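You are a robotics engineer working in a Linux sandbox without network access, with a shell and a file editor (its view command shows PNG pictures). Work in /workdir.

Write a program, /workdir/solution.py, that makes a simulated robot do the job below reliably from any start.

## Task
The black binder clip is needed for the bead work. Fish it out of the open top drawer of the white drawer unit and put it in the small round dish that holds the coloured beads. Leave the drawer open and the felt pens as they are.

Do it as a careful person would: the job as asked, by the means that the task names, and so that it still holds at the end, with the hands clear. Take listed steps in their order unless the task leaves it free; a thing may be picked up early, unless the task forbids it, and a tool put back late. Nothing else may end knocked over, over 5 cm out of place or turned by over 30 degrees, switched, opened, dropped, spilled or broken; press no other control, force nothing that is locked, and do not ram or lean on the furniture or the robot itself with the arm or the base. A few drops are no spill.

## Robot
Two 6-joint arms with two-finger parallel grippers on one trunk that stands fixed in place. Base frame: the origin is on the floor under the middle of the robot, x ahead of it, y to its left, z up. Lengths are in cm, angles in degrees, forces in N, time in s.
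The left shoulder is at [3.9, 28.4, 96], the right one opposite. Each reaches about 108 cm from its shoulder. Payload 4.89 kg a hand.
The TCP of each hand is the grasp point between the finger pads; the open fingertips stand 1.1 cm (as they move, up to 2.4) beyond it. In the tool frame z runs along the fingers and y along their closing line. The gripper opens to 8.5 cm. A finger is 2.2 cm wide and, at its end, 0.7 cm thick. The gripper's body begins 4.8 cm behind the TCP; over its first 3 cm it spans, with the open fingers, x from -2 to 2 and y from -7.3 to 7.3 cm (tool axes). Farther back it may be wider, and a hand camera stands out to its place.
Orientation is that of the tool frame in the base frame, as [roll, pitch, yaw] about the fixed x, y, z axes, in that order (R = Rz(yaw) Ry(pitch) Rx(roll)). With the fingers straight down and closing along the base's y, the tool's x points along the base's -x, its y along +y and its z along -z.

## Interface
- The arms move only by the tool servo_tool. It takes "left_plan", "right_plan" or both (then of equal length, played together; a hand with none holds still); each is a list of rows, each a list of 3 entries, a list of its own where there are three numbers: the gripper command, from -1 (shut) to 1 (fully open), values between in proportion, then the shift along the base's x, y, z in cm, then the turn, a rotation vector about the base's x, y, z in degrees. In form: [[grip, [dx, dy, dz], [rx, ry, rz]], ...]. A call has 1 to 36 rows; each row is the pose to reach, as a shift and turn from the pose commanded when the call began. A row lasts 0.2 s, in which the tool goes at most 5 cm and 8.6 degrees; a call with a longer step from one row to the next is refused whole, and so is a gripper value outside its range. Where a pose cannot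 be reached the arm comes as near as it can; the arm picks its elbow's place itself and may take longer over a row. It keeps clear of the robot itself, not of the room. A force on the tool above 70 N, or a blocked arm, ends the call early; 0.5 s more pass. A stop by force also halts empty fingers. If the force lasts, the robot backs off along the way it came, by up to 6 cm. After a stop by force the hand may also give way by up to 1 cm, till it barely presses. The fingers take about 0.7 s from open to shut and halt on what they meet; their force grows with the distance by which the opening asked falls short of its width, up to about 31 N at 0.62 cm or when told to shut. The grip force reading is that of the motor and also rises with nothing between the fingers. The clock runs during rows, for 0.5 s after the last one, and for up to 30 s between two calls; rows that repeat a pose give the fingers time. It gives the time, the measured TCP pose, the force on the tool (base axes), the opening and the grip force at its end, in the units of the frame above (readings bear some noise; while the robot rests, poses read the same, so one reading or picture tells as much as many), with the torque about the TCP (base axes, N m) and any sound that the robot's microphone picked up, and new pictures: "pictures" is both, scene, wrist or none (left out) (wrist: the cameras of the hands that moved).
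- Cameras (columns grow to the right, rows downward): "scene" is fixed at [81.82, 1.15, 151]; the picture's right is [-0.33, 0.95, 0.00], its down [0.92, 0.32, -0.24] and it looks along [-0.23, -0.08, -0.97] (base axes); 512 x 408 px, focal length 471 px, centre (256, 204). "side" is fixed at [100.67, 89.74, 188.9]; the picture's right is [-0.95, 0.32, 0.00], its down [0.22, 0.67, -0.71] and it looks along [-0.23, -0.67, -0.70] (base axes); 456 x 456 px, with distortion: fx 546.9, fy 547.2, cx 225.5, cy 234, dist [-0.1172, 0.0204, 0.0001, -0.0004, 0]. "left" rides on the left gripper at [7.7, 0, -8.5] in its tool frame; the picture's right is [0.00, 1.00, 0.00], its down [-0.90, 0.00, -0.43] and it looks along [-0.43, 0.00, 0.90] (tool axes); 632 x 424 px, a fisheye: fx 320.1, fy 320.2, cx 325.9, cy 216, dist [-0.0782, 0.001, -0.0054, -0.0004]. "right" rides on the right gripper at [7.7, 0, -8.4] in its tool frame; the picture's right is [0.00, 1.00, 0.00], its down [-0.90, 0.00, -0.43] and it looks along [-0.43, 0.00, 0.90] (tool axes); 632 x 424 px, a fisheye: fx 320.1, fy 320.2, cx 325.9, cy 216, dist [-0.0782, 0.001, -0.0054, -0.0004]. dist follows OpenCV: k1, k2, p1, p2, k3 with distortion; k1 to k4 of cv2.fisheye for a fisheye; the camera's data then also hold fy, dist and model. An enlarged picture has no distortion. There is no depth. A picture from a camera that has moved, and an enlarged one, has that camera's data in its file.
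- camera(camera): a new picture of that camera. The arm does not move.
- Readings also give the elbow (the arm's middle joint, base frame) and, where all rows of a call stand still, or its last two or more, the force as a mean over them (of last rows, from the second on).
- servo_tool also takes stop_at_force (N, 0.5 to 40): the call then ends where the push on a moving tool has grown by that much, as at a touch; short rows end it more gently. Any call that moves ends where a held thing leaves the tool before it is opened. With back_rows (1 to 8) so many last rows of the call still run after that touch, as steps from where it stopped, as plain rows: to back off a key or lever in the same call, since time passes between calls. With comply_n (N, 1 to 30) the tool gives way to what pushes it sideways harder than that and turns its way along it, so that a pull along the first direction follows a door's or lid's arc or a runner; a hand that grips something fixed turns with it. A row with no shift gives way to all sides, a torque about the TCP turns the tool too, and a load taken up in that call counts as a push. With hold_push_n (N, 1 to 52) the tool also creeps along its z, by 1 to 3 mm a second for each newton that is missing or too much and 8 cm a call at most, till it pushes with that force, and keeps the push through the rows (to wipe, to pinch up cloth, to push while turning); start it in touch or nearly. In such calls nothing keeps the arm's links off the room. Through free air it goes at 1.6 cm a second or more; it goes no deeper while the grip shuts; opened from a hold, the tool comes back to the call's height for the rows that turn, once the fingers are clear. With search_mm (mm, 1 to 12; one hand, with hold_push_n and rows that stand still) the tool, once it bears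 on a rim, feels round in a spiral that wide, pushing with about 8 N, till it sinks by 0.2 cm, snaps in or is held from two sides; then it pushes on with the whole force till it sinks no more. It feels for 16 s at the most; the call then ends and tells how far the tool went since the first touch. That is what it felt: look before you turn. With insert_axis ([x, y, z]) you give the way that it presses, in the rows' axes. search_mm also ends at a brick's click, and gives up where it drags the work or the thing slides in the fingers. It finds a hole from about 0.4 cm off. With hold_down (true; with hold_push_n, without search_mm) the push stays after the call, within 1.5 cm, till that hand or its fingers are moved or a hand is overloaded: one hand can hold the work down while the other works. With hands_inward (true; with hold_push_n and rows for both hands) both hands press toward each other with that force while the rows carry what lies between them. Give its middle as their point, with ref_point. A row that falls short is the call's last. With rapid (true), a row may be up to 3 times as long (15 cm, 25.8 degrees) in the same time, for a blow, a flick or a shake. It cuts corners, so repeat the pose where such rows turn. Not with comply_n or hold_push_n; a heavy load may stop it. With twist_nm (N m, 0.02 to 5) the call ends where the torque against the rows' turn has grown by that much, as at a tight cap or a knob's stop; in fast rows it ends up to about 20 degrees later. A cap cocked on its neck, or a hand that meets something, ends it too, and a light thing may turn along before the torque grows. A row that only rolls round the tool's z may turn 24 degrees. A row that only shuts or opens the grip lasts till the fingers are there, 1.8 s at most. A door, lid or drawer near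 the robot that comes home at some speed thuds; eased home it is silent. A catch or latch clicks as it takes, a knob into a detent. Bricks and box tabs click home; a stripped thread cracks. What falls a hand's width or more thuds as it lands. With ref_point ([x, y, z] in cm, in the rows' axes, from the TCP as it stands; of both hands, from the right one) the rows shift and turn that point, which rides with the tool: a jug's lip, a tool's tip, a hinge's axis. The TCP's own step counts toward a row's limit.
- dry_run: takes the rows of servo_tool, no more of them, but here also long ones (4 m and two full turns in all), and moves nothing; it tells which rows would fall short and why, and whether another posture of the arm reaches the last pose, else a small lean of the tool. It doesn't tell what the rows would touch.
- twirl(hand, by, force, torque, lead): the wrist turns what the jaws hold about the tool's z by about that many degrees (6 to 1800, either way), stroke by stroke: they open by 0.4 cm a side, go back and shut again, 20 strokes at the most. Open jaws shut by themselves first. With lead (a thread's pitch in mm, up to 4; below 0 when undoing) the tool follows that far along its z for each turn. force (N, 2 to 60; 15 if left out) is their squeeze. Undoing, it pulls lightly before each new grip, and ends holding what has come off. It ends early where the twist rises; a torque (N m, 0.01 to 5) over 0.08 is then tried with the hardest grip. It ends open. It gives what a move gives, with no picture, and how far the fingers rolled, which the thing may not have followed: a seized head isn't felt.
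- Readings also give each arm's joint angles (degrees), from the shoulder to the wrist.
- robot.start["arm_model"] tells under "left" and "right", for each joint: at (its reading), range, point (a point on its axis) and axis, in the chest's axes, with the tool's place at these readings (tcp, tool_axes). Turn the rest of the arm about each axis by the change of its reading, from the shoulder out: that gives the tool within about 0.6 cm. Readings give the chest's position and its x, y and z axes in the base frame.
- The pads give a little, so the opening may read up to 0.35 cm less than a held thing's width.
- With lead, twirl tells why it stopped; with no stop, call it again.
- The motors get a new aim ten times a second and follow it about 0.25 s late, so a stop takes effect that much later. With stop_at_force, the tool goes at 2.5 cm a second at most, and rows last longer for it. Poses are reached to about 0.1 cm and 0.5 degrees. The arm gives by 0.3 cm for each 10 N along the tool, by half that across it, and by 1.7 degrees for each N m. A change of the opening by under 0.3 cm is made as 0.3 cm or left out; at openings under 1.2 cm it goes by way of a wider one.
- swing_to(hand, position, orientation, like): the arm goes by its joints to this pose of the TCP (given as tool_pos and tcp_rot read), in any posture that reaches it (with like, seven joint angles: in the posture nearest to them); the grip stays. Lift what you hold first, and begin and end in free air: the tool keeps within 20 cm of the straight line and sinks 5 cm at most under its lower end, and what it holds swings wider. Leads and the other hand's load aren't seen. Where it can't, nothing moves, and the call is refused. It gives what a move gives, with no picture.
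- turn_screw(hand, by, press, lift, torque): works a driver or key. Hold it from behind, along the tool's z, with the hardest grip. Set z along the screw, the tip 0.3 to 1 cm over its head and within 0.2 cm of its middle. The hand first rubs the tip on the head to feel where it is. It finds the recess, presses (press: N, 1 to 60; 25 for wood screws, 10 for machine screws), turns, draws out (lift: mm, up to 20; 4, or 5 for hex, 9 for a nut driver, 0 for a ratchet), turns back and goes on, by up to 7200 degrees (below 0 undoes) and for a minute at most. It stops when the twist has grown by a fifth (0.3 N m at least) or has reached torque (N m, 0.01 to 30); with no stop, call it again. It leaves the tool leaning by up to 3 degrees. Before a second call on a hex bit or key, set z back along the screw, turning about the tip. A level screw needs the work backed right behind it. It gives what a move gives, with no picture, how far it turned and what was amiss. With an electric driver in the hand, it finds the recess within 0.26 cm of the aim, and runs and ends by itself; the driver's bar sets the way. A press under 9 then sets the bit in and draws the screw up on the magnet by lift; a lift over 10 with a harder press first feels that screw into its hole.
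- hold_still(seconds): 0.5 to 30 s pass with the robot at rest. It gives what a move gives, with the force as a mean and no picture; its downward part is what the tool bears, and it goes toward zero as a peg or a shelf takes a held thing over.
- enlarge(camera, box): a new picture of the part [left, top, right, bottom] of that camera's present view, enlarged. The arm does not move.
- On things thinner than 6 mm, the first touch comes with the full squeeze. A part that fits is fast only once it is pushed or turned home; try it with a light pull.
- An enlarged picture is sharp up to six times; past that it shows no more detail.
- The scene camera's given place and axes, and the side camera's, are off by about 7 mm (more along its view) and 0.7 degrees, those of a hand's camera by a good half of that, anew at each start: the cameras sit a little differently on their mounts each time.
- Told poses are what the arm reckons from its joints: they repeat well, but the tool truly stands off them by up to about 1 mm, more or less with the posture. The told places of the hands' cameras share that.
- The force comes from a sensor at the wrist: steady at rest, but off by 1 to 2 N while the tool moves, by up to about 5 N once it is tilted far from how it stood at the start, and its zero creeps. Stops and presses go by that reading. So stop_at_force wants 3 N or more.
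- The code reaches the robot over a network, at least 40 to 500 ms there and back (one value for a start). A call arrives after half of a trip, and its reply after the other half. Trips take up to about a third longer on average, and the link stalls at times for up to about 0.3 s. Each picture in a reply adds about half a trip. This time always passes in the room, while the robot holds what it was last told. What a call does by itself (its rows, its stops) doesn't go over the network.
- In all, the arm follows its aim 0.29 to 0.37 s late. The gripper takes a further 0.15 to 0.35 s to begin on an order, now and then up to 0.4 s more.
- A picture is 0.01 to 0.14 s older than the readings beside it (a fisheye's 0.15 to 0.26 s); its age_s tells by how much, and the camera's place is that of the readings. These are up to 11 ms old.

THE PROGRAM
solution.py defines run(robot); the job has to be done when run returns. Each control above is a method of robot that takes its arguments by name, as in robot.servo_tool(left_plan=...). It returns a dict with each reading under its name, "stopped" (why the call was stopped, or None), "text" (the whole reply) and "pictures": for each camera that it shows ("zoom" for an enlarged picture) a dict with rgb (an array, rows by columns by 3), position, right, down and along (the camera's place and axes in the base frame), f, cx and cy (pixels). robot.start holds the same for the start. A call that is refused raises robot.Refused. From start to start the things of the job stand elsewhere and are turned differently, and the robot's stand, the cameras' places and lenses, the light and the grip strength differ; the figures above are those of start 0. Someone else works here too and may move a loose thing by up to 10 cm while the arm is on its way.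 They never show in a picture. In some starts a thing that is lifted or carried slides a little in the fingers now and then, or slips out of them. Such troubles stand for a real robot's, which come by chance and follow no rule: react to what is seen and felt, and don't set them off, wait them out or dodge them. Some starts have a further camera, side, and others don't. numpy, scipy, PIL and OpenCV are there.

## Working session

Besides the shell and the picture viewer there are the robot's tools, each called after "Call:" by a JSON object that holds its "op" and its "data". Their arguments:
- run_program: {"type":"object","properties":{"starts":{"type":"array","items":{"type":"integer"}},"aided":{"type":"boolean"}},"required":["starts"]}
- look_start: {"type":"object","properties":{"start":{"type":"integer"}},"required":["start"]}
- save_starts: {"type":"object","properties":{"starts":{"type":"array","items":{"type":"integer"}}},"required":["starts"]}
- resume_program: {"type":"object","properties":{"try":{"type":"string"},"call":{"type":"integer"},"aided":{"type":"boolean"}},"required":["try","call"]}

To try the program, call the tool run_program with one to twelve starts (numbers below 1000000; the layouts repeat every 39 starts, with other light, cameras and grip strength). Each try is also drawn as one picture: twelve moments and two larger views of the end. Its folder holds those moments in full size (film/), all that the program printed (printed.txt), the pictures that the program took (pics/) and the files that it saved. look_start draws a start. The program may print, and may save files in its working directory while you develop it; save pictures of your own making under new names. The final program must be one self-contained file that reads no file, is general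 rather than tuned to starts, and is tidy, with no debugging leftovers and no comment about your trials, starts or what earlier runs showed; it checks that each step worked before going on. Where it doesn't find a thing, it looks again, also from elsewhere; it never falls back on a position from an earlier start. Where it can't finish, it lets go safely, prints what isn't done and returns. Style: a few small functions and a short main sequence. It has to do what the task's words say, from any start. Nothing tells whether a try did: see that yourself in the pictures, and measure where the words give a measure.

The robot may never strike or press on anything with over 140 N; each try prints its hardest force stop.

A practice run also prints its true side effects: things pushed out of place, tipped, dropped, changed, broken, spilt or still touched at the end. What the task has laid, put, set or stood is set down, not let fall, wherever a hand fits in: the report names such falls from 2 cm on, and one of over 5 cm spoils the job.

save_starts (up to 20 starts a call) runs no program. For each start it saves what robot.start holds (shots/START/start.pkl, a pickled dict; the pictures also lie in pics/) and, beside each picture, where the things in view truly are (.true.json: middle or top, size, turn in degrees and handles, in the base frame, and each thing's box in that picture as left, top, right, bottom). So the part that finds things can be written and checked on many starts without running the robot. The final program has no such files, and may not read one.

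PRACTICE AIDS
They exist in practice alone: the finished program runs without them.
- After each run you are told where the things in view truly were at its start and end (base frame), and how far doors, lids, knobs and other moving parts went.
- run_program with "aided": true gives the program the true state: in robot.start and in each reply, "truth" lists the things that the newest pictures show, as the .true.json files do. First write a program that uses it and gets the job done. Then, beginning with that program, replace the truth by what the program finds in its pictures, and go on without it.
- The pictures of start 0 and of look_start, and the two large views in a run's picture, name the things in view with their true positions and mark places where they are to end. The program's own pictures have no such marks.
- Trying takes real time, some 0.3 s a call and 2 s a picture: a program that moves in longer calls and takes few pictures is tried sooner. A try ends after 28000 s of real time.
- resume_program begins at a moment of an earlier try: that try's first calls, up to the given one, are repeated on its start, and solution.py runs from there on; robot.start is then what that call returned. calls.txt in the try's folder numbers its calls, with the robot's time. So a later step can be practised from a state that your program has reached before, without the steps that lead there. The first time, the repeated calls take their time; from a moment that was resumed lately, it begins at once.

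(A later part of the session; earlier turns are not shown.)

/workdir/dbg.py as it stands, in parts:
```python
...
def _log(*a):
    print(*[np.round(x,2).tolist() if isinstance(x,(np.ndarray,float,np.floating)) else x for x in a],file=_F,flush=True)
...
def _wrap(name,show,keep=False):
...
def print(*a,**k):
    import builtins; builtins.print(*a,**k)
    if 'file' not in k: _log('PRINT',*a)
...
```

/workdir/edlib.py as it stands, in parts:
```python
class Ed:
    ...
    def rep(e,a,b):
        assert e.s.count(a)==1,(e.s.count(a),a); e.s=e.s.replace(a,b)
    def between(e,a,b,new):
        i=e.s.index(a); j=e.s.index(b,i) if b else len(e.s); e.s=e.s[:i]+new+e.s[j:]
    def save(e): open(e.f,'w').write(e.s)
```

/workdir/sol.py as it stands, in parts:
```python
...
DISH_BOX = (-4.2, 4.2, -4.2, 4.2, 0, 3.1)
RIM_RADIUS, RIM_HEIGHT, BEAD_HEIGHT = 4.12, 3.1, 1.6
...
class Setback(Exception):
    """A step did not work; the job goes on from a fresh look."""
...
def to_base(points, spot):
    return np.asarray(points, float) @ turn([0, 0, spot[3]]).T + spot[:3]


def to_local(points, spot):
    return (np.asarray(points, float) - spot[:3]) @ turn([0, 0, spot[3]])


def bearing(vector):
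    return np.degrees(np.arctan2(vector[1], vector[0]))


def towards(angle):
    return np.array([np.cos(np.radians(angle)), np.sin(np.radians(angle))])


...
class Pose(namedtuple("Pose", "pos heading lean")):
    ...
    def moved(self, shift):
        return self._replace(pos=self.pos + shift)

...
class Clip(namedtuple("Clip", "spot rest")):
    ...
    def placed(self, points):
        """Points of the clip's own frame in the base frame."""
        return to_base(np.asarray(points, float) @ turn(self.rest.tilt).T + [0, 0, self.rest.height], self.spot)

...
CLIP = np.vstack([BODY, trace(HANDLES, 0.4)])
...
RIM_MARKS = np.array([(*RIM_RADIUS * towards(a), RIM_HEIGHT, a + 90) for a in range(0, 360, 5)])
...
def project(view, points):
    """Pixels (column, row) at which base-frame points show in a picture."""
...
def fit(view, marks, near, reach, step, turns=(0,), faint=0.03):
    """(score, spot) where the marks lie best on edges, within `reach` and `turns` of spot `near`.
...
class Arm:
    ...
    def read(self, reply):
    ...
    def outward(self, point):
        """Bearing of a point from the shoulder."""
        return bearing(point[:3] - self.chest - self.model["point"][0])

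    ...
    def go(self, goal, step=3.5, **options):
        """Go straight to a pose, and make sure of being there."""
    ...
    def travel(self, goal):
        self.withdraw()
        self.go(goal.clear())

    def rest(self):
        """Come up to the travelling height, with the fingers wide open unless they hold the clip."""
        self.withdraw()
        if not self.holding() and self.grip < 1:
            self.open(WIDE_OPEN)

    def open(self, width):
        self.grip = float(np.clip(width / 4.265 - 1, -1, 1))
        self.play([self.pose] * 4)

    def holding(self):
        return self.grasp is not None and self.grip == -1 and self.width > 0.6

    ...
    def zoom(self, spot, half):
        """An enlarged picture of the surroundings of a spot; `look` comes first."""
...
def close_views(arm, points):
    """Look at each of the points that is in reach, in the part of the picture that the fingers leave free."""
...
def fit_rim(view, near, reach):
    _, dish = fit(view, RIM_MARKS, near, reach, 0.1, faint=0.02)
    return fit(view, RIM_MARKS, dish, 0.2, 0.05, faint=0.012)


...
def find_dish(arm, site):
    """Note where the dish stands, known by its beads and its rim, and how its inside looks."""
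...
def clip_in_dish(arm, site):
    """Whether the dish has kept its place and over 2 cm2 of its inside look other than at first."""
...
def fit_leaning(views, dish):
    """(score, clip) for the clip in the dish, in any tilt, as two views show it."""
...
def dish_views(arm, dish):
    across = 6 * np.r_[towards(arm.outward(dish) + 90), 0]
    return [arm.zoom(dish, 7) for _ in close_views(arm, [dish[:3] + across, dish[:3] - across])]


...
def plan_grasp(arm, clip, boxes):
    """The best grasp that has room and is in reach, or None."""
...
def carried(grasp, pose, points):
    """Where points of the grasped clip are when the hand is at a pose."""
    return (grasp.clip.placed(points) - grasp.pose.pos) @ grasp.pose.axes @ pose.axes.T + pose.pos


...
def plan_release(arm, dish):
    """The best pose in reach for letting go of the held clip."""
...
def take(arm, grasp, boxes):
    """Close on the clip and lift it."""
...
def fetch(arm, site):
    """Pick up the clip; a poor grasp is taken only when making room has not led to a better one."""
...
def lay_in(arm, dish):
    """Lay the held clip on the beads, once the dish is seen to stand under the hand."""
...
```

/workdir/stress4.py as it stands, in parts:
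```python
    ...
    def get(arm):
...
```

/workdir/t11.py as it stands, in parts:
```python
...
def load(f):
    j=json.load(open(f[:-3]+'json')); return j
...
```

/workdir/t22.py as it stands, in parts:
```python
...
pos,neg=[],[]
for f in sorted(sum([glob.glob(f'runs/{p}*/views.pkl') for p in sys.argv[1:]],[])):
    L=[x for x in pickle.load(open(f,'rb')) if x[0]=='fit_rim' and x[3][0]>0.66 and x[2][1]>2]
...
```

```bash
cd /workdir; cat stress4.py; echo ------; cat dbg.py; echo ------; cat edlib.py; ls runs | tail -5
```

```text
# ---- practice harness: let the clip fall at the dish again and again
import os
def _run(robot):
    s=int(os.getcwd().split('start')[-1]) if 'start' in os.getcwd() else int(abs(robot.start['right_tool_pos'][0]*100)); rng=np.random.default_rng(s)
    arm=Arm(robot,'right'); site=persist(prepare,arm)
    def get(arm):
        arm.rest(); find_dish(arm,site)
        if arm.holding(): return
        c=_T['binder clip']['centre']
        if c[2]>60 and np.hypot(*(c-site.dish[:3])[:2])<4.5:
            sc,clip=fit_leaning(dish_views(arm,site.dish),site.dish); boxes=site.boxes(without=[DISH_BOX]); g=None
            for low in (0,.7,1.4):
                cl=Clip(clip.spot-[0,0,low,0],clip.rest._replace(height=clip.rest.height+low)); g=plan_grasp(arm,cl,boxes)
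                if g and g.cost<5: break
            if not g: return
            take(arm,g,boxes)
            if not low: lay_in(arm,site.dish); find_dish(arm,site); _log('RESEATED',np.array(_T['binder clip']['centre'])-site.dish[:3],_T['binder clip']['tilt']); raise Setback('again')
        else: fetch(arm,site)
    globals()['ROUNDS']=4
    for n in range(5):
        persist(get,arm)
        if not arm.holding(): break
        try:
            p=plan_release(arm,site.dish); p=p._replace(lean=p.lean*rng.uniform(.4,1)); c=carried(arm.grasp,p,[0,.5,0])
            r=rng.uniform(1.2,3.6); p=p.moved([*(site.dish[:2]+r*towards(rng.uniform(0,360))-c[:2]),rng.uniform(68.6,71.5)-p.pos[2]])
            arm.travel(p); arm.open(arm.width+1); arm.grasp=None; arm.rest(); find_dish(arm,site)
            c=_T['binder clip']; _log('HARNESS drop r',r,'->',np.array(c['centre'])-site.dish[:3],c['yaw'],c['tilt'])
        except Setback as e: _log('harness',e)
    persist(stand_clear,arm)
------


# ---- development logging
import pickle, time, traceback
_F=open('dbg.txt','w') if __name__!='x' else None; _V=[]; _T={}
def _log(*a):
    print(*[np.round(x,2).tolist() if isinstance(x,(np.ndarray,float,np.floating)) else x for x in a],file=_F,flush=True)
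def _pk(x):
    if isinstance(x,Clip): return (x.spot,tuple(x.rest))
    if isinstance(x,dict): return dict(x,rgb=x['rgb'].astype(np.float16))
    return tuple(_pk(y) for y in x) if isinstance(x,tuple) else x
def _wrap(name,show,keep=False):
    f=globals()[name]
    def g(*a,**k):
        t=time.time()
        try: r=f(*a,**k)
        except Setback as e: _log(name,'SETBACK',e); raise
        _log(name,*show(a,r),'%.1fs'%(time.time()-t))
        if keep: _V.append((name,_pk(a[0]),_pk(a[1:]),_pk(r),dict(_T)))
        return r
    globals()[name]=g
def _tc():
    c=_T.get('binder clip')
    return ['| true',to_base([0,-1.72,0],np.array([*c['centre'],c['yaw']])),c['yaw'],c['tilt']] if c else []
_wrap('fit_clip',lambda a,r:[r[0],str(np.round(r[1].rest.tilt).astype(int).tolist()).replace(' ',''),r[1].spot,*_tc()],True)
_wrap('fit_rim',lambda a,r:[*r],True)
_wrap('refine_unit',lambda a,r:[r],True)
_wrap('find_unit',lambda a,r:[r])
_wrap('dark_spots',lambda a,r:[np.array(r)],True)
_wrap('bead_spots',lambda a,r:[np.array(r)],True)
_wrap('clip_in_dish',lambda a,r:[r,_cov(a[1])])
def _cov(s):
    f,n,k=s.dish_tones[0],s.dish_tones[-1],np.ones((5,5),np.uint8); return ((n<cv2.erode(f,k)-.2)|(n>cv2.dilate(f,k)+.2)).any(2).sum()/100
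_wrap('find_pens',lambda a,r:[np.array([[*to_local(p[:3],a[1])[:2],wrap(p[3]-a[1][3])] for p in r]).round()],True)
def _p(g,b):
    if not g: return [None]
    r=g.pose; return [r.pos,'h',round(r.heading),'p',round(r.lean@towards(r.heading)),'r',round(r.lean@towards(r.heading+90)),'w',g.width,'op',g.opening,'gap',hand_gap(r,g.opening,b),'c',g.cost]
_wrap('plan_grasp',lambda a,r:_p(r,a[2]))
_wrap('plan_drag',lambda a,r:[r[0].pose.pos,r[0].pose.heading,r[0].pose.lean,r[1]] if r else [None])
_fc=fit_clip.__closure__ and [c.cell_contents for c in fit_clip.__closure__ if getattr(c.cell_contents,'__name__','')=='fit_clip'][0]; _fl=fit_leaning
def fit_leaning(views,dish):
    keep=globals()['fit_clip']; globals()['fit_clip']=_fc
    try: r=_fl(views,dish)
    finally: globals()['fit_clip']=keep
    c=_T.get('binder clip'); _V.append(('lean',[_pk(v) for v in views],dish,_pk(r),dict(_T)))
    _log('LEAN',r[0],'tilt',np.round(r[1].rest.tilt),'yaw',r[1].spot[3],'mid',r[1].placed([0,1.72,0])-dish[:3],*(['| true',np.array(c['centre'])-dish[:3],c['yaw'],c['tilt']] if c else []))
    return r
_wrap('plan_release',lambda a,r:[r.pos,r.heading,r.lean])
_wrap('plan_slide',lambda a,r:[r[0].pos,r[1].pos,r[0].lean])
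class _Robot:
    def __init__(s,r): s.r=r; s.start=r.start; s.Refused=r.Refused
    def __getattr__(s,n):
        def f(**k):
            r=getattr(s.r,n)(**k)
            for t in r.get('truth') or []: _T[t['name']]=t
            if n=='dry_run' and 'fall short' in r['text']: _log('   dry',r['text'][:110])
            if n=='servo_tool' and 'right_plan' in k:
                _log('   mv t',r['time_s'],np.array(r['right_tool_pos']),'w',r['right_grip_width'],'F',np.array(r['right_contact_force']),(r['stopped'] or '')[:70],*[l for l in r['text'].split('\n') if not l.startswith(('left','right','chest','time_s','stopped'))])
            return r
        return f
_run=run
def print(*a,**k):
    import builtins; builtins.print(*a,**k)
    if 'file' not in k: _log('PRINT',*a)
def run(robot):
    try: _run(_Robot(robot))
    except Exception: _log(traceback.format_exc()); raise
    finally: pickle.dump(_V,open('views.pkl','wb'))
------
class Ed:
    def __init__(e,f='sol.py'): e.f=f; e.s=open(f).read()
    def rep(e,a,b):
        assert e.s.count(a)==1,(e.s.count(a),a); e.s=e.s.replace(a,b)
    def between(e,a,b,new):
        i=e.s.index(a); j=e.s.index(b,i) if b else len(e.s); e.s=e.s[:i]+new+e.s[j:]
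    def save(e): open(e.f,'w').write(e.s)
027_start15
027_start2
027_start21
027_start6
027_start7
```

```bash
cd /workdir; cat > ed.py <<'EOF'
from edlib import Ed
e=Ed()
e.between("def dish_views(arm, dish):","# ---------------------------------------------------------------- planning",'''def clip_on_rim(arm, dish):
    """The clip if views from two sides show it to hang out over the rim of the dish."""
    across = 6 * np.r_[towards(arm.outward(dish) + 90), 0]
    views = [arm.zoom(dish, 7) for _ in close_views(arm, [dish[:3] + across, dish[:3] - across])]
    if len(views) < 2:
        return None
    score, clip = fit_leaning(views, dish)
    overhang = np.hypot(*to_local(clip.placed(CLIP), dish)[:, :2].T).max() - RIM_RADIUS
    return clip if score > 0.48 and overhang > 0.4 else None


''')
e.between("def move_clip(arm, site):","def stand_clear",'''def check_dish(arm, site):
    """See that the clip lies well inside the dish; one that hangs over the rim is picked up again."""
    shows = clip_in_dish(arm, site)
    if clip := clip_on_rim(arm, site.dish):
        boxes = site.boxes(without=[DISH_BOX])
        if grasp := plan_grasp(arm, clip, boxes):
            take(arm, grasp, boxes)
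        raise Setback("the clip hung over the rim of the dish")
    if not shows:
        raise Setback("the clip does not show in the dish")


def move_clip(arm, site):
    """Bring the clip into the dish from wherever it is now."""
    arm.rest()
    find_dish(arm, site)
    if not arm.holding():
        fetch(arm, site)
    if arm.holding():
        lay_in(arm, site.dish)
    check_dish(arm, site)


''')
e.save()
EOF
python ed.py; cat >> dbg.py <<'EOF'
_wrap('clip_on_rim',lambda a,r:[None if r is None else r.spot])
EOF
cat sol.py dbg.py > solution.py; python -c "import ast;ast.parse(open('solution.py').read())"; python -m pyflakes sol.py 2>&1 | head
```

```text
python3.13: No module named pyflakes
```

Call:
{"op": "run_program", "data": {"starts": [397,391], "aided": true}}

```text
start 397: the program ran to its end; ended at 151 s after 112 calls; force stops 0; side effects: none; picture: runs/028_start397/film.png
truly, at the start (base frame, cm): binder clip middle [64.9, -5.5, 49.9], turned -49.0 degrees; bead dish top [89.8, -6.1, 60.4], turned 125.0 degrees; wooden bead middle [88.9, -4.9, 61.0], turned 125.0 degrees; brown felt pen middle [74.8, 10.3, 49.5], turned -168.0 degrees; teal felt pen middle [71.8, 10.3, 49.5], turned -168.0 degrees; eraser middle [95.0, 44.0, 75.6], turned -60.0 degrees; purple felt pen middle [68.8, 10.3, 49.5], turned -168.0 degrees; wooden bead middle [90.7, -4.9, 61.0], turned 125.0 degrees; wooden bead middle [88.3, -6.6, 61.0], turned 125.0 degrees; top drawer unit drawer middle [75.8, 5.0, 50.3], slid to 30.0 (shut 0.0, open 45.5); orange felt pen middle [65.8, 10.3, 49.5], turned -168.0 degrees; bead dish middle [89.8, -6.1, 61.6], turned 125.0 degrees; brown felt pen cap middle [74.9, 5.5, 49.5], turned -170.0 degrees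; teal felt pen cap middle [71.9, 5.5, 49.5], turned -170.0 degrees; pink felt pen middle [62.8, 10.3, 49.5], turned -168.0 degrees; purple felt pen cap middle [68.9, 5.5, 49.5], turned -170.0 degrees
truly, at the end (base frame, cm): binder clip middle [89.7, -5.9, 62.3], turned 23.0 degrees; bead dish top [89.8, -6.1, 60.4], turned 125.0 degrees; wooden bead middle [89.8, -7.7, 61.0], turned 126.0 degrees; bead dish middle [89.8, -6.1, 61.6], turned 125.0 degrees; wooden bead middle [91.3, -6.6, 61.0], turned 125.0 degrees; wooden bead middle [88.3, -6.6, 61.0], turned 125.0 degrees; wooden bead middle [90.7, -4.9, 61.0], turned 125.0 degrees; wooden bead middle [88.9, -4.9, 61.0], turned 125.0 degrees; cover of the winter sticker book middle [103.0, 14.0, 61.0], turned to -0.0 degrees (shut 0.0, open 183.0); winter sticker book middle [103.0, 14.0, 60.5], turned -86.0 degrees; top drawer unit drawer middle [75.8, 5.0, 50.3], slid to 30.0 (shut 0.0, open 45.5); brown felt pen cap middle [74.9, 5.5, 49.5], turned -170.0 degrees; teal felt pen cap middle [71.9, 5.5, 49.5], turned -170.0 degrees; purple felt pen cap middle [68.9, 5.5, 49.5], turned -170.0 degrees; brown felt pen middle [74.8, 10.3, 49.5], turned -168.0 degrees; orange felt pen cap middle [65.9, 5.5, 49.5], turned -170.0 degrees
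truly, parts that move: top drawer unit drawer slides from 0 (shut) to 455 (open) mm: 300 at the start, 300 to 300 on the way, 300 at the end; cover of the winter sticker book turns from 0 (shut) to 183 (open) degrees: -0 at the start, -0 to -0 on the way, -0 at the end
Setback: stopped in row 10 (right hand): the held thing left the tool; the commanded pose is now the measured one.
Setback: stopped in row 5 (right hand): the held thing left the tool; the commanded pose is now the measured one.
Setback: the dish is no longer where it was seen.

start 391: the program ran to its end; ended at 81 s after 54 calls; force stops 0; side effects: none; picture: runs/028_start391/film.png
truly, at the start (base frame, cm): binder clip middle [76.2, 3.0, 49.9], turned 165.0 degrees; bead dish top [100.5, -12.6, 60.4], turned -3.0 degrees; eraser middle [90.0, 44.0, 75.6], turned -60.0 degrees; orange felt pen middle [60.8, 10.3, 49.5], turned -168.0 degrees; purple felt pen middle [63.8, 10.3, 49.5], turned -168.0 degrees; pink felt pen middle [57.8, 10.3, 49.5], turned -168.0 degrees; teal felt pen middle [66.8, 10.3, 49.5], turned -168.0 degrees; brown felt pen middle [69.8, 10.3, 49.5], turned -168.0 degrees; orange felt pen cap middle [60.9, 5.5, 49.5], turned -170.0 degrees; purple felt pen cap middle [63.9, 5.5, 49.5], turned -170.0 degrees; pink felt pen cap middle [57.9, 5.5, 49.5], turned -170.0 degrees; top drawer unit drawer middle [70.8, 5.0, 50.3], slid to 30.0 (shut 0.0, open 45.5); teal felt pen cap middle [66.9, 5.5, 49.5], turned -170.0 degrees; brown felt pen cap middle [69.9, 5.5, 49.5], turned -170.0 degrees
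truly, at the end (base frame, cm): binder clip middle [100.9, -12.9, 62.7], turned 32.0 degrees; bead dish top [100.5, -12.6, 60.4], turned -3.0 degrees; wooden bead middle [99.0, -13.4, 61.0], turned -2.0 degrees; wooden bead middle [100.4, -13.7, 61.0], turned -2.0 degrees; bead dish middle [100.5, -12.6, 61.6], turned -3.0 degrees; wooden bead middle [101.7, -12.5, 61.0], turned 2.0 degrees; wooden bead middle [99.3, -11.6, 61.0], turned -3.0 degrees; wooden bead middle [101.0, -11.1, 61.0], turned -4.0 degrees; brown washi tape middle [124.0, -4.0, 60.7], turned -31.0 degrees; white washi tape middle [122.0, 3.0, 60.7], turned -50.0 degrees; cover of the winter sticker book middle [98.0, 14.0, 61.0], turned to -0.0 degrees (shut 0.0, open 183.0); winter sticker book middle [98.0, 14.0, 60.5], turned -86.0 degrees; scrap of backing paper middle [76.0, 72.0, 75.1], its own corners [[74.4, 74.5, 75.2], [73.1, 72.7, 75.2], [77.6, 69.5, 75.3], [78.9, 71.3, 75.3]], 100% lying open
truly, parts that move: top drawer unit drawer slides from 0 (shut) to 455 (open) mm: 300 at the start, 300 to 300 on the way, 300 at the end; cover of the winter sticker book turns from 0 (shut) to 183 (open) degrees: -0 at the start, -0 to -0 on the way, -0 at the end; middle drawer unit drawer slides from 0 (shut) to 455 (open) mm: 0 at the start, 0 to 0 on the way, 0 at the end; pedal bin lid turns from 0 (shut) to 94 (open) degrees: -0 at the start, -0 to -0 on the way, -0 at the end
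```

```bash
cd /workdir; for s in 397 391; do echo == $s; grep -v "^   " runs/028_start$s/dbg.txt | grep -v "^fit_clip\|^dark\|^bead" | cut -c1-220 | tail -32; done
```

```text
== 397
find_unit [86.12, 4.77, 0.0, 0.11] 7.8s
refine_unit [85.52, 4.57, 0.0, -0.64] 0.4s
fit_rim 0.8500000238418579 [89.91, -6.2, 60.0, 0.0] 0.0s
find_pens [[-22.0, 0.0, 90.0], [-19.0, 0.0, 91.0], [-16.0, 0.0, 93.0], [-14.0, 0.0, 90.0], [-10.0, 0.0, 91.0]] 0.1s
plan_grasp [64.46, -6.19, 51.71] h 40 p 18 r 0 w 3.2 op 4.4 gap 1.23 c 1.42 3.3s
PRINT Setback: stopped in row 10 (right hand): the held thing left the tool; the commanded pose is now the measured one.
fit_rim 0.8999999761581421 [89.86, -6.2, 60.0, 0.0] 0.0s
find_pens [[-23.0, 0.0, 89.0], [-19.0, 1.0, 90.0], [-16.0, 1.0, 90.0], [-13.0, 0.0, 91.0], [-10.0, 1.0, 93.0]] 0.1s
plan_grasp [69.26, -2.46, 51.49] h 43 p 0 r 0 w 3.2 op 4.4 gap 2.29 c 0.04 4.2s
PRINT Setback: stopped in row 5 (right hand): the held thing left the tool; the commanded pose is now the measured one.
fit_rim 0.8999999761581421 [89.86, -6.15, 60.0, 0.0] 0.0s
find_pens [[-22.0, 0.0, 91.0], [-19.0, 1.0, 90.0], [-17.0, 1.0, 91.0], [-14.0, 0.0, 90.0], [-10.0, 1.0, 93.0]] 0.1s
plan_grasp [69.43, -1.66, 51.49] h 44 p 0 r 0 w 3.2 op 4.4 gap 1.45 c 0.54 4.2s
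plan_release [90.06, -6.87, 65.08] 113.15 [-5.8, 13.83] 2.3s
fit_rim 0.3199999928474426 [89.26, -5.35, 60.0, 0.0] 0.0s
PRINT Setback: the dish is no longer where it was seen.
fit_rim 0.36000001430511475 [90.16, -6.25, 60.0, 0.0] 0.0s
fit_rim 0.36000001430511475 [90.11, -6.25, 60.0, 0.0] 0.0s
fit_rim 0.7699999809265137 [89.96, -6.15, 60.0, 0.0] 0.0s
plan_release [90.16, -6.87, 65.08] 113.12 [-5.8, 13.83] 2.7s
fit_rim 0.3700000047683716 [89.41, -5.45, 60.0, 0.0] 0.0s
fit_rim 0.8999999761581421 [89.86, -6.2, 60.0, 0.0] 0.0s
clip_in_dish True 9.32 4.7s
LEAN 0.68 tilt [0.0, 0.0, 0.0] yaw 23.0 mid [-0.01, 0.33, 2.34] | true [-0.16, 0.3, 2.3] 23.0 2
clip_on_rim None 12.1s
== 391
find_unit [80.4, 4.88, 0.0, -0.02] 7.3s
refine_unit [80.35, 4.88, 0.0, -0.02] 0.5s
fit_rim 0.8899999856948853 [100.6, -12.53, 60.0, 0.0] 0.0s
find_pens [[-23.0, 0.0, 89.0], [-19.0, 1.0, 90.0], [-16.0, 1.0, 90.0], [-13.0, 0.0, 90.0], [-10.0, 0.0, 90.0]] 0.1s
plan_grasp [74.66, 4.98, 51.56] h 345 p 0 r 0 w 2.07 op 3.27 gap 1.79 c 2.9 3.4s
plan_release [101.98, -13.29, 65.61] -152.7 [-22.21, -11.47] 4.7s
fit_rim 0.49000000953674316 [100.7, -12.83, 60.0, 0.0] 0.0s
fit_rim 0.8799999952316284 [100.55, -12.63, 60.0, 0.0] 0.0s
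clip_in_dish True 15.1 6.7s
LEAN 0.39 tilt [30.0, 24.0, 7.0] yaw 31.0 mid [0.28, -0.19, 2.51] | true [0.35, -0.27, 2.7] 32.0 29
clip_on_rim None 11.9s
```

```bash
cd /workdir; cat > t25.py <<'EOF'
import pickle,sys,numpy as np,cv2
from sol import *
V=pickle.load(open(sys.argv[1]+'/views.pkl','rb'))
ims=[]
for name,v,a,r,T in V:
    if name=='fit_rim' and r[0]<0.6:
        v=dict(v,rgb=v['rgb'].astype(np.float32))
        im=np.nan_to_num(v['rgb']).astype(np.uint8).copy()
        for sp,c in((a[0],(0,255,0)),(r[1],(255,0,0))):
            for p in project(v,to_base(RIM_MARKS[:,:3],sp)): cv2.circle(im,tuple(int(x) for x in p),1,c,-1)
        cv2.putText(im,'%.2f %.1f'%(r[0],a[1]),(5,20),0,.7,(255,255,0),2)
        ims.append(cv2.resize(im,(480,int(480*im.shape[0]/im.shape[1]))))
h=max(i.shape[0] for i in ims)
cv2.imwrite('m.png',np.hstack([np.pad(i,((0,h-i.shape[0]),(0,0),(0,0))) for i in ims[:4]])[...,::-1])
EOF
rm -f m.png; python t25.py runs/028_start397; for d in runs/02[0-8]*/dbg.txt runs/01*/dbg.txt; do grep -A6 "^plan_release" $d | grep "^fit_rim" | awk '{printf "%.2f ", $2}'; done; echo
```

```text
0.63 0.69 0.39 0.54 0.65 0.63 0.68 0.68 0.50 0.78 0.47 0.51 0.85 0.50 0.43 0.60 0.67 0.69 0.67 0.46 0.68 0.60 0.48 0.61 0.51 0.63 0.52 0.86 0.61 0.86 0.87 0.50 0.86 0.67 0.84 0.59 0.82 0.52 0.86 0.87 0.76 0.50 0.89 0.49 0.32 0.36 0.37 0.67 0.56 0.52 0.48 0.56 0.54 0.52 0.55 0.51 0.55 0.74 0.38 0.48 0.53 0.50 0.48 0.53 0.58 0.48 0.54 0.41 0.52 0.48 0.54 0.32 0.37 0.44 0.46 0.49 0.57 0.46 0.52 0.53 0.48 0.41 0.39 0.31 0.41 0.36 0.60 0.57 0.41 0.17 0.36 0.19 0.36 0.20 0.35 0.19 0.34 0.21 0.34 0.20 0.65 0.56 0.31 0.24 0.36 0.27 0.43 0.14 0.43 0.18 0.42 0.20 0.43 0.20 0.44 0.20 0.42 0.19 0.43 0.20 0.43 0.21 0.42 0.19 0.42 0.21 0.59 0.20 0.59 0.19 0.53 0.19 0.58 0.19 0.58 0.19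 0.59 0.19 0.58 0.20 0.55 0.20 0.55 0.18 0.56 0.19 0.34 0.34 0.28 0.25 0.52 0.54 0.49 0.54 0.54 0.74 0.52 0.65 0.61 0.47 0.48 0.49 0.83 0.45 0.44 0.62 0.52 0.61 0.68 0.70 0.66 
```

View /workdir/m.png

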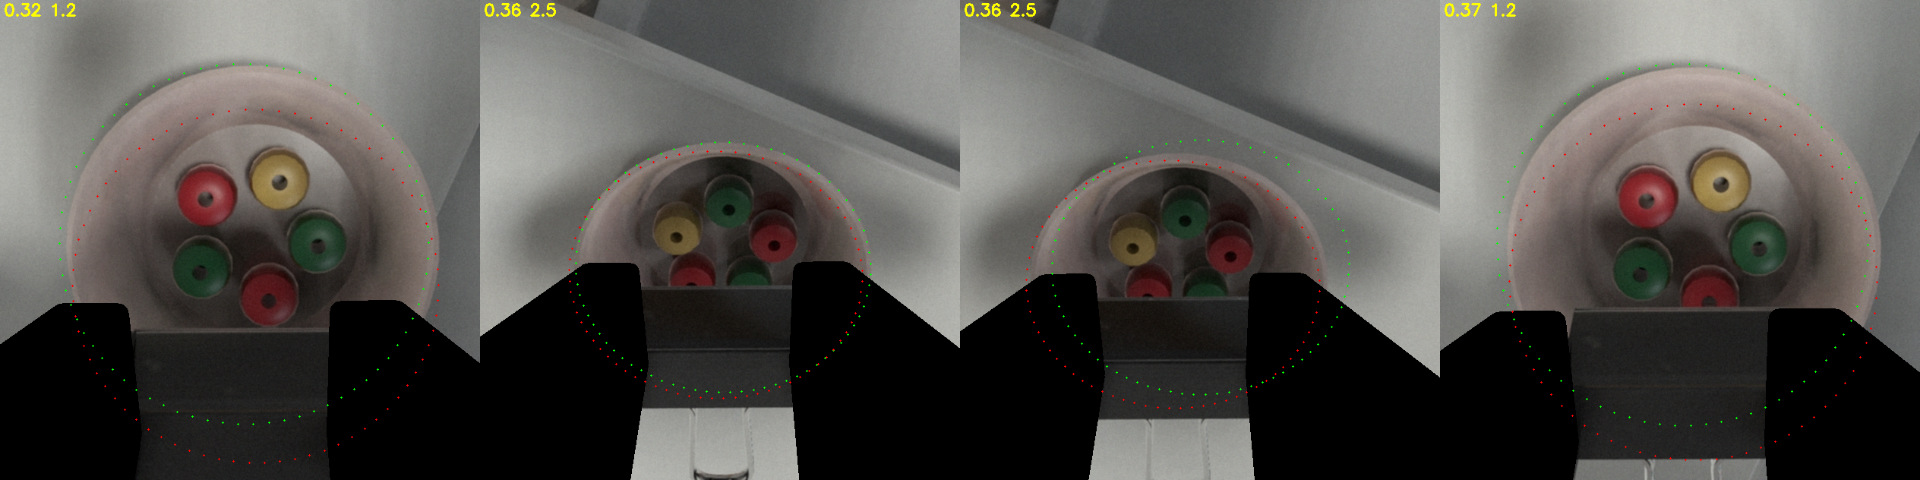

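```bash
cd /workdir; export OMP_NUM_THREADS=1; cat > t26.py <<'EOF'
import pickle,sys,glob,numpy as np,cv2
from sol import *
D=[]
for f in sorted(glob.glob('runs/*/views.pkl')):
    try: V=pickle.load(open(f,'rb'))
    except Exception as e: continue
    for it in V:
        if len(it)==5 and it[0]=='fit_rim' and abs(it[2][1]-1.2)<1e-6:
            D.append((f,it[1],it[2][0],it[4].get('bead dish')))
print(len(D))
pickle.dump(D,open('layin.pkl','wb'))
for f,v,d,t in D:
    v=dict(v,rgb=v['rgb'].astype(np.float32))
    s,p=fit_rim(v,d,1.2); s2,p2=fit(v,RIM_MARKS,d,0.45,0.05,faint=.012)
    print(f[5:-10],'%.2f %.2f | near %.2f %.2f'%(s,np.hypot(*(p-d)[:2]),s2,np.hypot(*(p2-d)[:2])),'true off %.2f'%np.hypot(*(np.array(t['centre'][:2])-d[:2])) if t else '')
EOF
python t26.py | awk '{printf "%s%s",$0,(NR%2?"      ":"\n")}'
```

```text
164      005_start0 0.57 0.25 | near 0.57 0.25 true off 0.05
005_start14 0.52 0.05 | near 0.52 0.05 true off 0.18      007_start14 0.51 0.10 | near 0.51 0.10 true off 0.15
009_start1 0.52 0.16 | near 0.52 0.16 true off 0.09      009_start12 0.50 0.22 | near 0.50 0.11 true off 0.18
013_start1 0.67 0.16 | near 0.67 0.16 true off 0.17      013_start1 0.56 0.16 | near 0.56 0.16 true off 0.06
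013_start22 0.52 0.10 | near 0.55 0.21 true off 0.05      013_start22 0.48 0.21 | near 0.48 0.21 true off 0.05
013_start3 0.56 0.05 | near 0.56 0.05 true off 0.15      013_start3 0.54 0.14 | near 0.54 0.14 true off 0.25
015_start12 0.52 0.00 | near 0.52 0.00 true off 0.16      015_start12 0.55 0.00 | near 0.55 0.00 true off 0.16
015_start14 0.51 0.25 | near 0.53 0.00 true off 0.22      015_start14 0.55 0.25 | near 0.55 0.25 true off 0.09
015_start22 0.74 0.30 | near 0.74 0.30 true off 0.16      015_start22 0.38 0.43 | near 0.38 0.43 true off 0.16
015_start3 0.48 0.21 | near 0.48 0.21 true off 0.15      015_start3 0.53 0.18 | near 0.53 0.18 true off 0.15
015_start4 0.50 0.16 | near 0.50 0.16 true off 0.17      015_start4 0.48 0.22 | near 0.48 0.22 true off 0.39
016_start0 0.53 0.25 | near 0.53 0.25 true off 0.32      016_start0 0.58 0.18 | near 0.58 0.18 true off 0.32
016_start1 0.48 0.22 | near 0.48 0.22 true off 0.09      016_start1 0.54 0.11 | near 0.54 0.11 true off 0.09
016_start16 0.41 0.86 | near 0.53 0.21 true off 0.22      016_start16 0.52 0.28 | near 0.52 0.16 true off 0.22
016_start20 0.48 0.40 | near 0.48 0.40 true off 0.22      016_start20 0.54 0.34 | near 0.54 0.34 true off 0.09
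016_start23 0.32 0.46 | near 0.32 0.46 true off 0.19      016_start23 0.37 0.30 | near 0.37 0.30 true off 0.19
016_start24 0.44 0.16 | near 0.44 0.16 true off 0.20      016_start24 0.46 0.10 | near 0.46 0.10 true off 0.20
016_start25 0.49 0.30 | near 0.55 0.40 true off 0.22      016_start25 0.57 0.43 | near 0.57 0.43 true off 0.37
016_start33 0.46 0.11 | near 0.46 0.11 true off 0.21      016_start33 0.52 0.18 | near 0.52 0.18 true off 0.21
016_start6 0.53 0.11 | near 0.53 0.11 true off 0.12      016_start6 0.48 0.05 | near 0.48 0.05 true off 0.12
016_start8 0.41 0.25 | near 0.44 0.00 true off 0.19      016_start8 0.39 0.25 | near 0.39 0.25 true off 0.28
017_start1 0.31 0.27 | near 0.31 0.07 true off 0.24      017_start1 0.28 0.60 | near 0.31 0.25 true off 0.24
017_start13 0.41 0.21 | near 0.41 0.21 true off 0.15      017_start13 0.36 0.16 | near 0.36 0.16 true off 0.15
017_start2 0.60 0.30 | near 0.60 0.30 true off 0.01      017_start2 0.57 0.25 | near 0.57 0.25 true off 0.01
017_start27 0.41 0.10 | near 0.41 0.10 true off 0.08      017_start27 0.17 1.03 | near 0.16 0.16 true off 0.08
017_start27 0.36 0.25 | near 0.36 0.25 true off 0.09      017_start27 0.19 1.15 | near 0.21 0.27 true off 0.16
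017_start27 0.36 0.30 | near 0.36 0.30 true off 0.13      017_start27 0.20 1.21 | near 0.19 0.29 true off 0.21
017_start27 0.35 0.27 | near 0.35 0.27 true off 0.09      017_start27 0.19 0.67 | near 0.19 0.15 true off 0.16
017_start27 0.34 0.18 | near 0.34 0.18 true off 0.08      017_start27 0.21 1.21 | near 0.24 0.11 true off 0.21
017_start27 0.34 0.29 | near 0.34 0.29 true off 0.09      017_start27 0.20 1.24 | near 0.23 0.15 true off 0.16
017_start27 0.65 0.22 | near 0.65 0.22 true off 0.08      017_start27 0.56 0.18 | near 0.56 0.18 true off 0.08
017_start34 0.31 0.72 | near 0.34 0.10 true off 0.11      017_start34 0.24 1.03 | near 0.33 0.16 true off 0.11
017_start34 0.36 0.22 | near 0.36 0.22 true off 0.11      017_start34 0.27 0.28 | near 0.32 0.18 true off 0.11
017_start4 0.43 0.29 | near 0.43 0.29 true off 0.13      017_start4 0.14 1.35 | near 0.28 0.21 true off 0.13
017_start4 0.43 0.16 | near 0.43 0.16 true off 0.09      017_start4 0.18 1.20 | near 0.24 0.45 true off 0.09
017_start4 0.42 0.20 | near 0.42 0.20 true off 0.09      017_start4 0.20 1.20 | near 0.27 0.05 true off 0.09
017_start4 0.43 0.21 | near 0.43 0.21 true off 0.09      017_start4 0.20 0.91 | near 0.25 0.45 true off 0.09
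017_start4 0.44 0.20 | near 0.44 0.20 true off 0.09      017_start4 0.20 1.15 | near 0.25 0.05 true off 0.09
017_start4 0.42 0.15 | near 0.42 0.15 true off 0.06      017_start4 0.19 1.20 | near 0.26 0.11 true off 0.06
017_start4 0.43 0.16 | near 0.43 0.16 true off 0.06      017_start4 0.20 1.20 | near 0.27 0.11 true off 0.06
017_start4 0.43 0.15 | near 0.43 0.15 true off 0.06      017_start4 0.21 1.15 | near 0.28 0.14 true off 0.06
017_start4 0.42 0.05 | near 0.42 0.05 true off 0.06      017_start4 0.19 1.15 | near 0.26 0.10 true off 0.06
017_start4 0.42 0.20 | near 0.42 0.20 true off 0.06      017_start4 0.21 1.20 | near 0.29 0.14 true off 0.06
017_start5 0.59 0.29 | near 0.59 0.29 true off 0.22      017_start5 0.20 0.32 | near 0.20 0.32 true off 0.24
017_start5 0.59 0.38 | near 0.59 0.38 true off 0.29      017_start5 0.19 0.56 | near 0.19 0.25 true off 0.38
017_start5 0.53 0.28 | near 0.53 0.28 true off 0.27      017_start5 0.19 0.29 | near 0.19 0.29 true off 0.27
017_start5 0.58 0.40 | near 0.58 0.40 true off 0.42      017_start5 0.19 0.38 | near 0.19 0.38 true off 0.42
017_start5 0.58 0.32 | near 0.58 0.32 true off 0.30      017_start5 0.19 0.32 | near 0.19 0.32 true off 0.30
017_start5 0.59 0.35 | near 0.59 0.35 true off 0.27      017_start5 0.19 0.46 | near 0.20 0.30 true off 0.38
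017_start5 0.58 0.25 | near 0.58 0.25 true off 0.34      017_start5 0.20 0.32 | near 0.20 0.32 true off 0.34
017_start5 0.55 0.27 | near 0.55 0.27 true off 0.29      017_start5 0.20 0.32 | near 0.20 0.32 true off 0.29
017_start5 0.55 0.36 | near 0.55 0.36 true off 0.32      017_start5 0.18 0.47 | near 0.19 0.11 true off 0.32
017_start5 0.56 0.34 | near 0.56 0.34 true off 0.27      017_start5 0.19 0.43 | near 0.19 0.43 true off 0.31
017_start7 0.34 0.25 | near 0.34 0.15 true off 0.10      017_start7 0.34 0.20 | near 0.34 0.20 true off 0.10
017_start8 0.28 0.05 | near 0.29 0.16 true off 0.18      017_start8 0.25 0.05 | near 0.29 0.14 true off 0.18
017_start9 0.52 0.21 | near 0.52 0.21 true off 0.05      017_start9 0.54 0.25 | near 0.54 0.25 true off 0.05
018_start10 0.49 0.05 | near 0.50 0.07       018_start11 0.54 0.15 | near 0.54 0.15 
018_start13 0.54 0.11 | near 0.54 0.11       018_start15 0.74 0.07 | near 0.74 0.07 
018_start18 0.52 0.14 | near 0.52 0.14       018_start19 0.65 0.21 | near 0.65 0.21 
018_start27 0.61 0.05 | near 0.63 0.07       018_start4 0.47 0.20 | near 0.48 0.10 
018_start5 0.48 0.16 | near 0.48 0.16       019_start17 0.49 0.05 | near 0.49 0.05 true off 0.08
019_start26 0.45 0.28 | near 0.45 0.28 true off 0.08      019_start28 0.44 0.34 | near 0.45 0.36 true off 0.08
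019_start29 0.62 0.30 | near 0.62 0.30 true off 0.23      019_start30 0.52 0.11 | near 0.52 0.11 true off 0.27
019_start31 0.61 0.18 | near 0.61 0.18 true off 0.14      019_start32 0.68 0.16 | near 0.68 0.16 true off 0.16
019_start37 0.70 0.22 | near 0.70 0.22 true off 0.03      019_start38 0.66 0.11 | near 0.66 0.11 true off 0.09
020_start106 0.63 0.22 | near 0.63 0.22 true off 0.08      020_start132 0.69 0.05 | near 0.69 0.05 true off 0.07
020_start145 0.39 0.78 | near 0.46 0.57 true off 0.41      020_start41 0.54 0.21 | near 0.54 0.21 true off 0.35
020_start54 0.65 0.29 | near 0.65 0.34 true off 0.34      020_start67 0.63 0.27 | near 0.63 0.27 true off 0.30
020_start80 0.68 0.21 | near 0.68 0.21 true off 0.06      020_start93 0.68 0.52 | near 0.68 0.47 true off 0.18
021_start22 0.50 0.10 | near 0.53 0.28 true off 0.10      021_start3 0.78 0.16 | near 0.78 0.14 true off 0.13
021_start8 0.47 0.07 | near 0.47 0.07 true off 0.13      023_start134 0.51 0.10 | near 0.52 0.21 true off 0.08
023_start18 0.50 0.18 | near 0.50 0.18 true off 0.23      023_start24 0.43 0.36 | near 0.43 0.36 true off 0.15
023_start26 0.60 0.05 | near 0.60 0.05 true off 0.03      023_start38 0.67 0.50 | near 0.67 0.50 true off 0.07
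024_start106 0.69 0.21 | near 0.69 0.21 true off 0.15      024_start132 0.67 0.28 | near 0.67 0.28 true off 0.10
024_start145 0.46 0.21 | near 0.46 0.21 true off 0.49      024_start54 0.68 0.34 | near 0.68 0.34 true off 0.31
024_start80 0.60 0.25 | near 0.60 0.25 true off 0.04      024_start93 0.48 0.05 | near 0.52 0.11 true off 0.21
025_start171 0.61 0.25 | near 0.61 0.25 true off 0.14      025_start198 0.51 0.22 | near 0.51 0.22 true off 0.11
025_start210 0.63 0.27 | near 0.71 0.15 true off 0.11      025_start223 0.52 0.25 | near 0.52 0.25 true off 0.09
027_start10 0.61 0.18 | near 0.61 0.18 true off 0.19      027_start2 0.50 0.11 | near 0.50 0.11 true off 0.09
027_start2 0.67 0.11 | near 0.67 0.11 true off 0.07      027_start2 0.59 0.25 | near 0.59 0.25 true off 0.08
027_start2 0.52 0.20 | near 0.52 0.20 true off 0.02      027_start6 0.50 0.05 | near 0.50 0.05 true off 0.07
028_start391 0.49 0.32 | near 0.49 0.32 true off 0.13      028_start397 0.32 1.00 | near 0.45 0.22 true off 0.08
028_start397 0.37 0.89 | near 0.45 0.25 true off 0.17      
```

```bash
cd /workdir; export OMP_NUM_THREADS=1; cat > t27.py <<'EOF'
import pickle,sys,glob,numpy as np,cv2
from sol import *
D=pickle.load(open('layin.pkl','rb'))
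D=[d for d in D if '017_' not in d[0]]+[d for d in D if '017_' in d[0]][::2][::3]
rng=np.random.default_rng(0); R={}
for f,v,d,t in D:
    v=dict(v,rgb=v['rgb'].astype(np.float32))
    for sh in (0,1.2,1.6,2.2,3):
        n=d+[*sh*towards(rng.uniform(0,360)),0,0]
        s,p=fit_rim(v,n,1.2); a=s>=.27 and np.hypot(*(p-n)[:2])<=.9
        s1,p1=fit(v,RIM_MARKS,n,1.2,0.05,faint=.012); b=s1>=.27 and np.hypot(*(p1-n)[:2])<=.9
        s2,p2=fit(v,RIM_MARKS,n,2,0.05,faint=.012); c=s2>=.27 and np.hypot(*(p2-n)[:2])<=.9
        R.setdefault(sh,[]).append((a,b,c))
        if sh==0 and not(a and b and c): print(f,s,s1,s2,p1-n,p2-n)
for k in R: print(k,len(R[k]),np.sum(R[k],0))
EOF
time python t27.py
```

```text
runs/028_start397/views.pkl 0.3200668 0.4522411 0.4522411 [-0.2 -0.1  0.   0. ] [-0.2 -0.1  0.   0. ]
0 106 [105 106 106]
1.2 106 [5 5 5]
1.6 106 [0 1 0]
2.2 106 [0 2 0]
3 106 [0 0 0]
real	0m25.094s
user	0m19.528s
sys	0m5.499s
```

```bash
cd /workdir; export OMP_NUM_THREADS=1; cat > t28.py <<'EOF'
import pickle,sys,glob,numpy as np,cv2
from sol import *
n=0; S=[]
for f in sorted(glob.glob('runs/*/views.pkl')):
    try: V=pickle.load(open(f,'rb'))
    except Exception as e: continue
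    for it in V:
        if len(it)==5 and it[0]=='fit_rim' and abs(it[2][1]-2.5)<1e-6:
            v=dict(it[1],rgb=it[1]['rgb'].astype(np.float32)); d=it[2][0]; t=it[4].get('bead dish')
            s,p=fit_rim(v,d,2.5); s1,p1=fit(v,RIM_MARKS,d,2.5,0.05,faint=.012); n+=1
            e=[np.hypot(*(np.array(t['centre'][:2])-q[:2])) if t else -1 for q in (p,p1)]
            S.append((s,s1,*e))
            if np.hypot(*(p-p1)[:2])>.3 and max(s,s1)>.33 or (s>.38)!=(s1>.38) or (s1>.38 and e[1]>.6): print(f[5:-10],'%.2f %.2f  err %.2f %.2f'%(s,s1,*e))
S=np.array(S); print(n,'far fits max score',S[S[:,2]>1.5,0].max(),S[S[:,3]>1.5,1].max())
EOF
time python t28.py
```

```text
017_start34 0.38 0.39  err 0.09 0.04
017_start34 0.35 0.39  err 0.15 0.04
028_start397 0.36 0.38  err 0.39 0.06
028_start397 0.36 0.38  err 0.35 0.10Traceback (most recent call last):
  File "/workdir/t28.py", line 14, in <module>
    S=np.array(S); print(n,'far fits max score',S[S[:,2]>1.5,0].max(),S[S[:,3]>1.5,1].max())
                                                ~~~~~~~~~~~~~~~~~~~^^
    return umr_maximum(a, axis, None, out, keepdims, initial, where)
ValueError: zero-size array to reduction operation maximum which has no identity

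real	0m20.532s
user	0m13.085s
sys	0m6.271s
```

```bash
cd /workdir; cat > ed.py <<'EOF'
from edlib import Ed
e=Ed()
e.between("def fit_rim(view, near, reach):","def dish_guesses",'''def fit_rim(view, near, reach):
    return fit(view, RIM_MARKS, near, reach, 0.05, faint=0.012)


''')
e.rep("fit_rim(arm.zoom(dish, 5.5), dish, 1.2)","fit_rim(arm.zoom(dish, 5.5), dish, 2)")
e.save()
EOF
python ed.py
cat > stress5.py <<'EOF'

# ---- practice harness: the first laying leaves the clip off-centre, handles outward
_lay=lay_in; _N=[0]
def lay_in(arm,dish):
    _N[0]+=1
    if _N[0]>1: return _lay(arm,dish)
    rng=np.random.default_rng(int(abs(arm.robot.start['right_tool_pos'][0]*1000)))
    p=plan_release(arm,dish); b,h=carried(arm.grasp,p,[[0,0,0],[0,4,-.5]]); a=bearing(h-b)+rng.uniform(-35,35); r=rng.uniform(1.0,2.2)
    p=p.moved([*(dish[:2]+r*towards(a)-b[:2]),0]); low=carried(arm.grasp,p,CLIP)[:,2].min(); p=p.moved([0,0,63.5-low])
    arm.travel(p); arm.go(p,1); arm.open(arm.width+1); arm.grasp=None; arm.rest()
    _log('HARNESS drop r',r)
EOF
cat sol.py dbg.py stress5.py > solution.py
```

```text
(no output)
```

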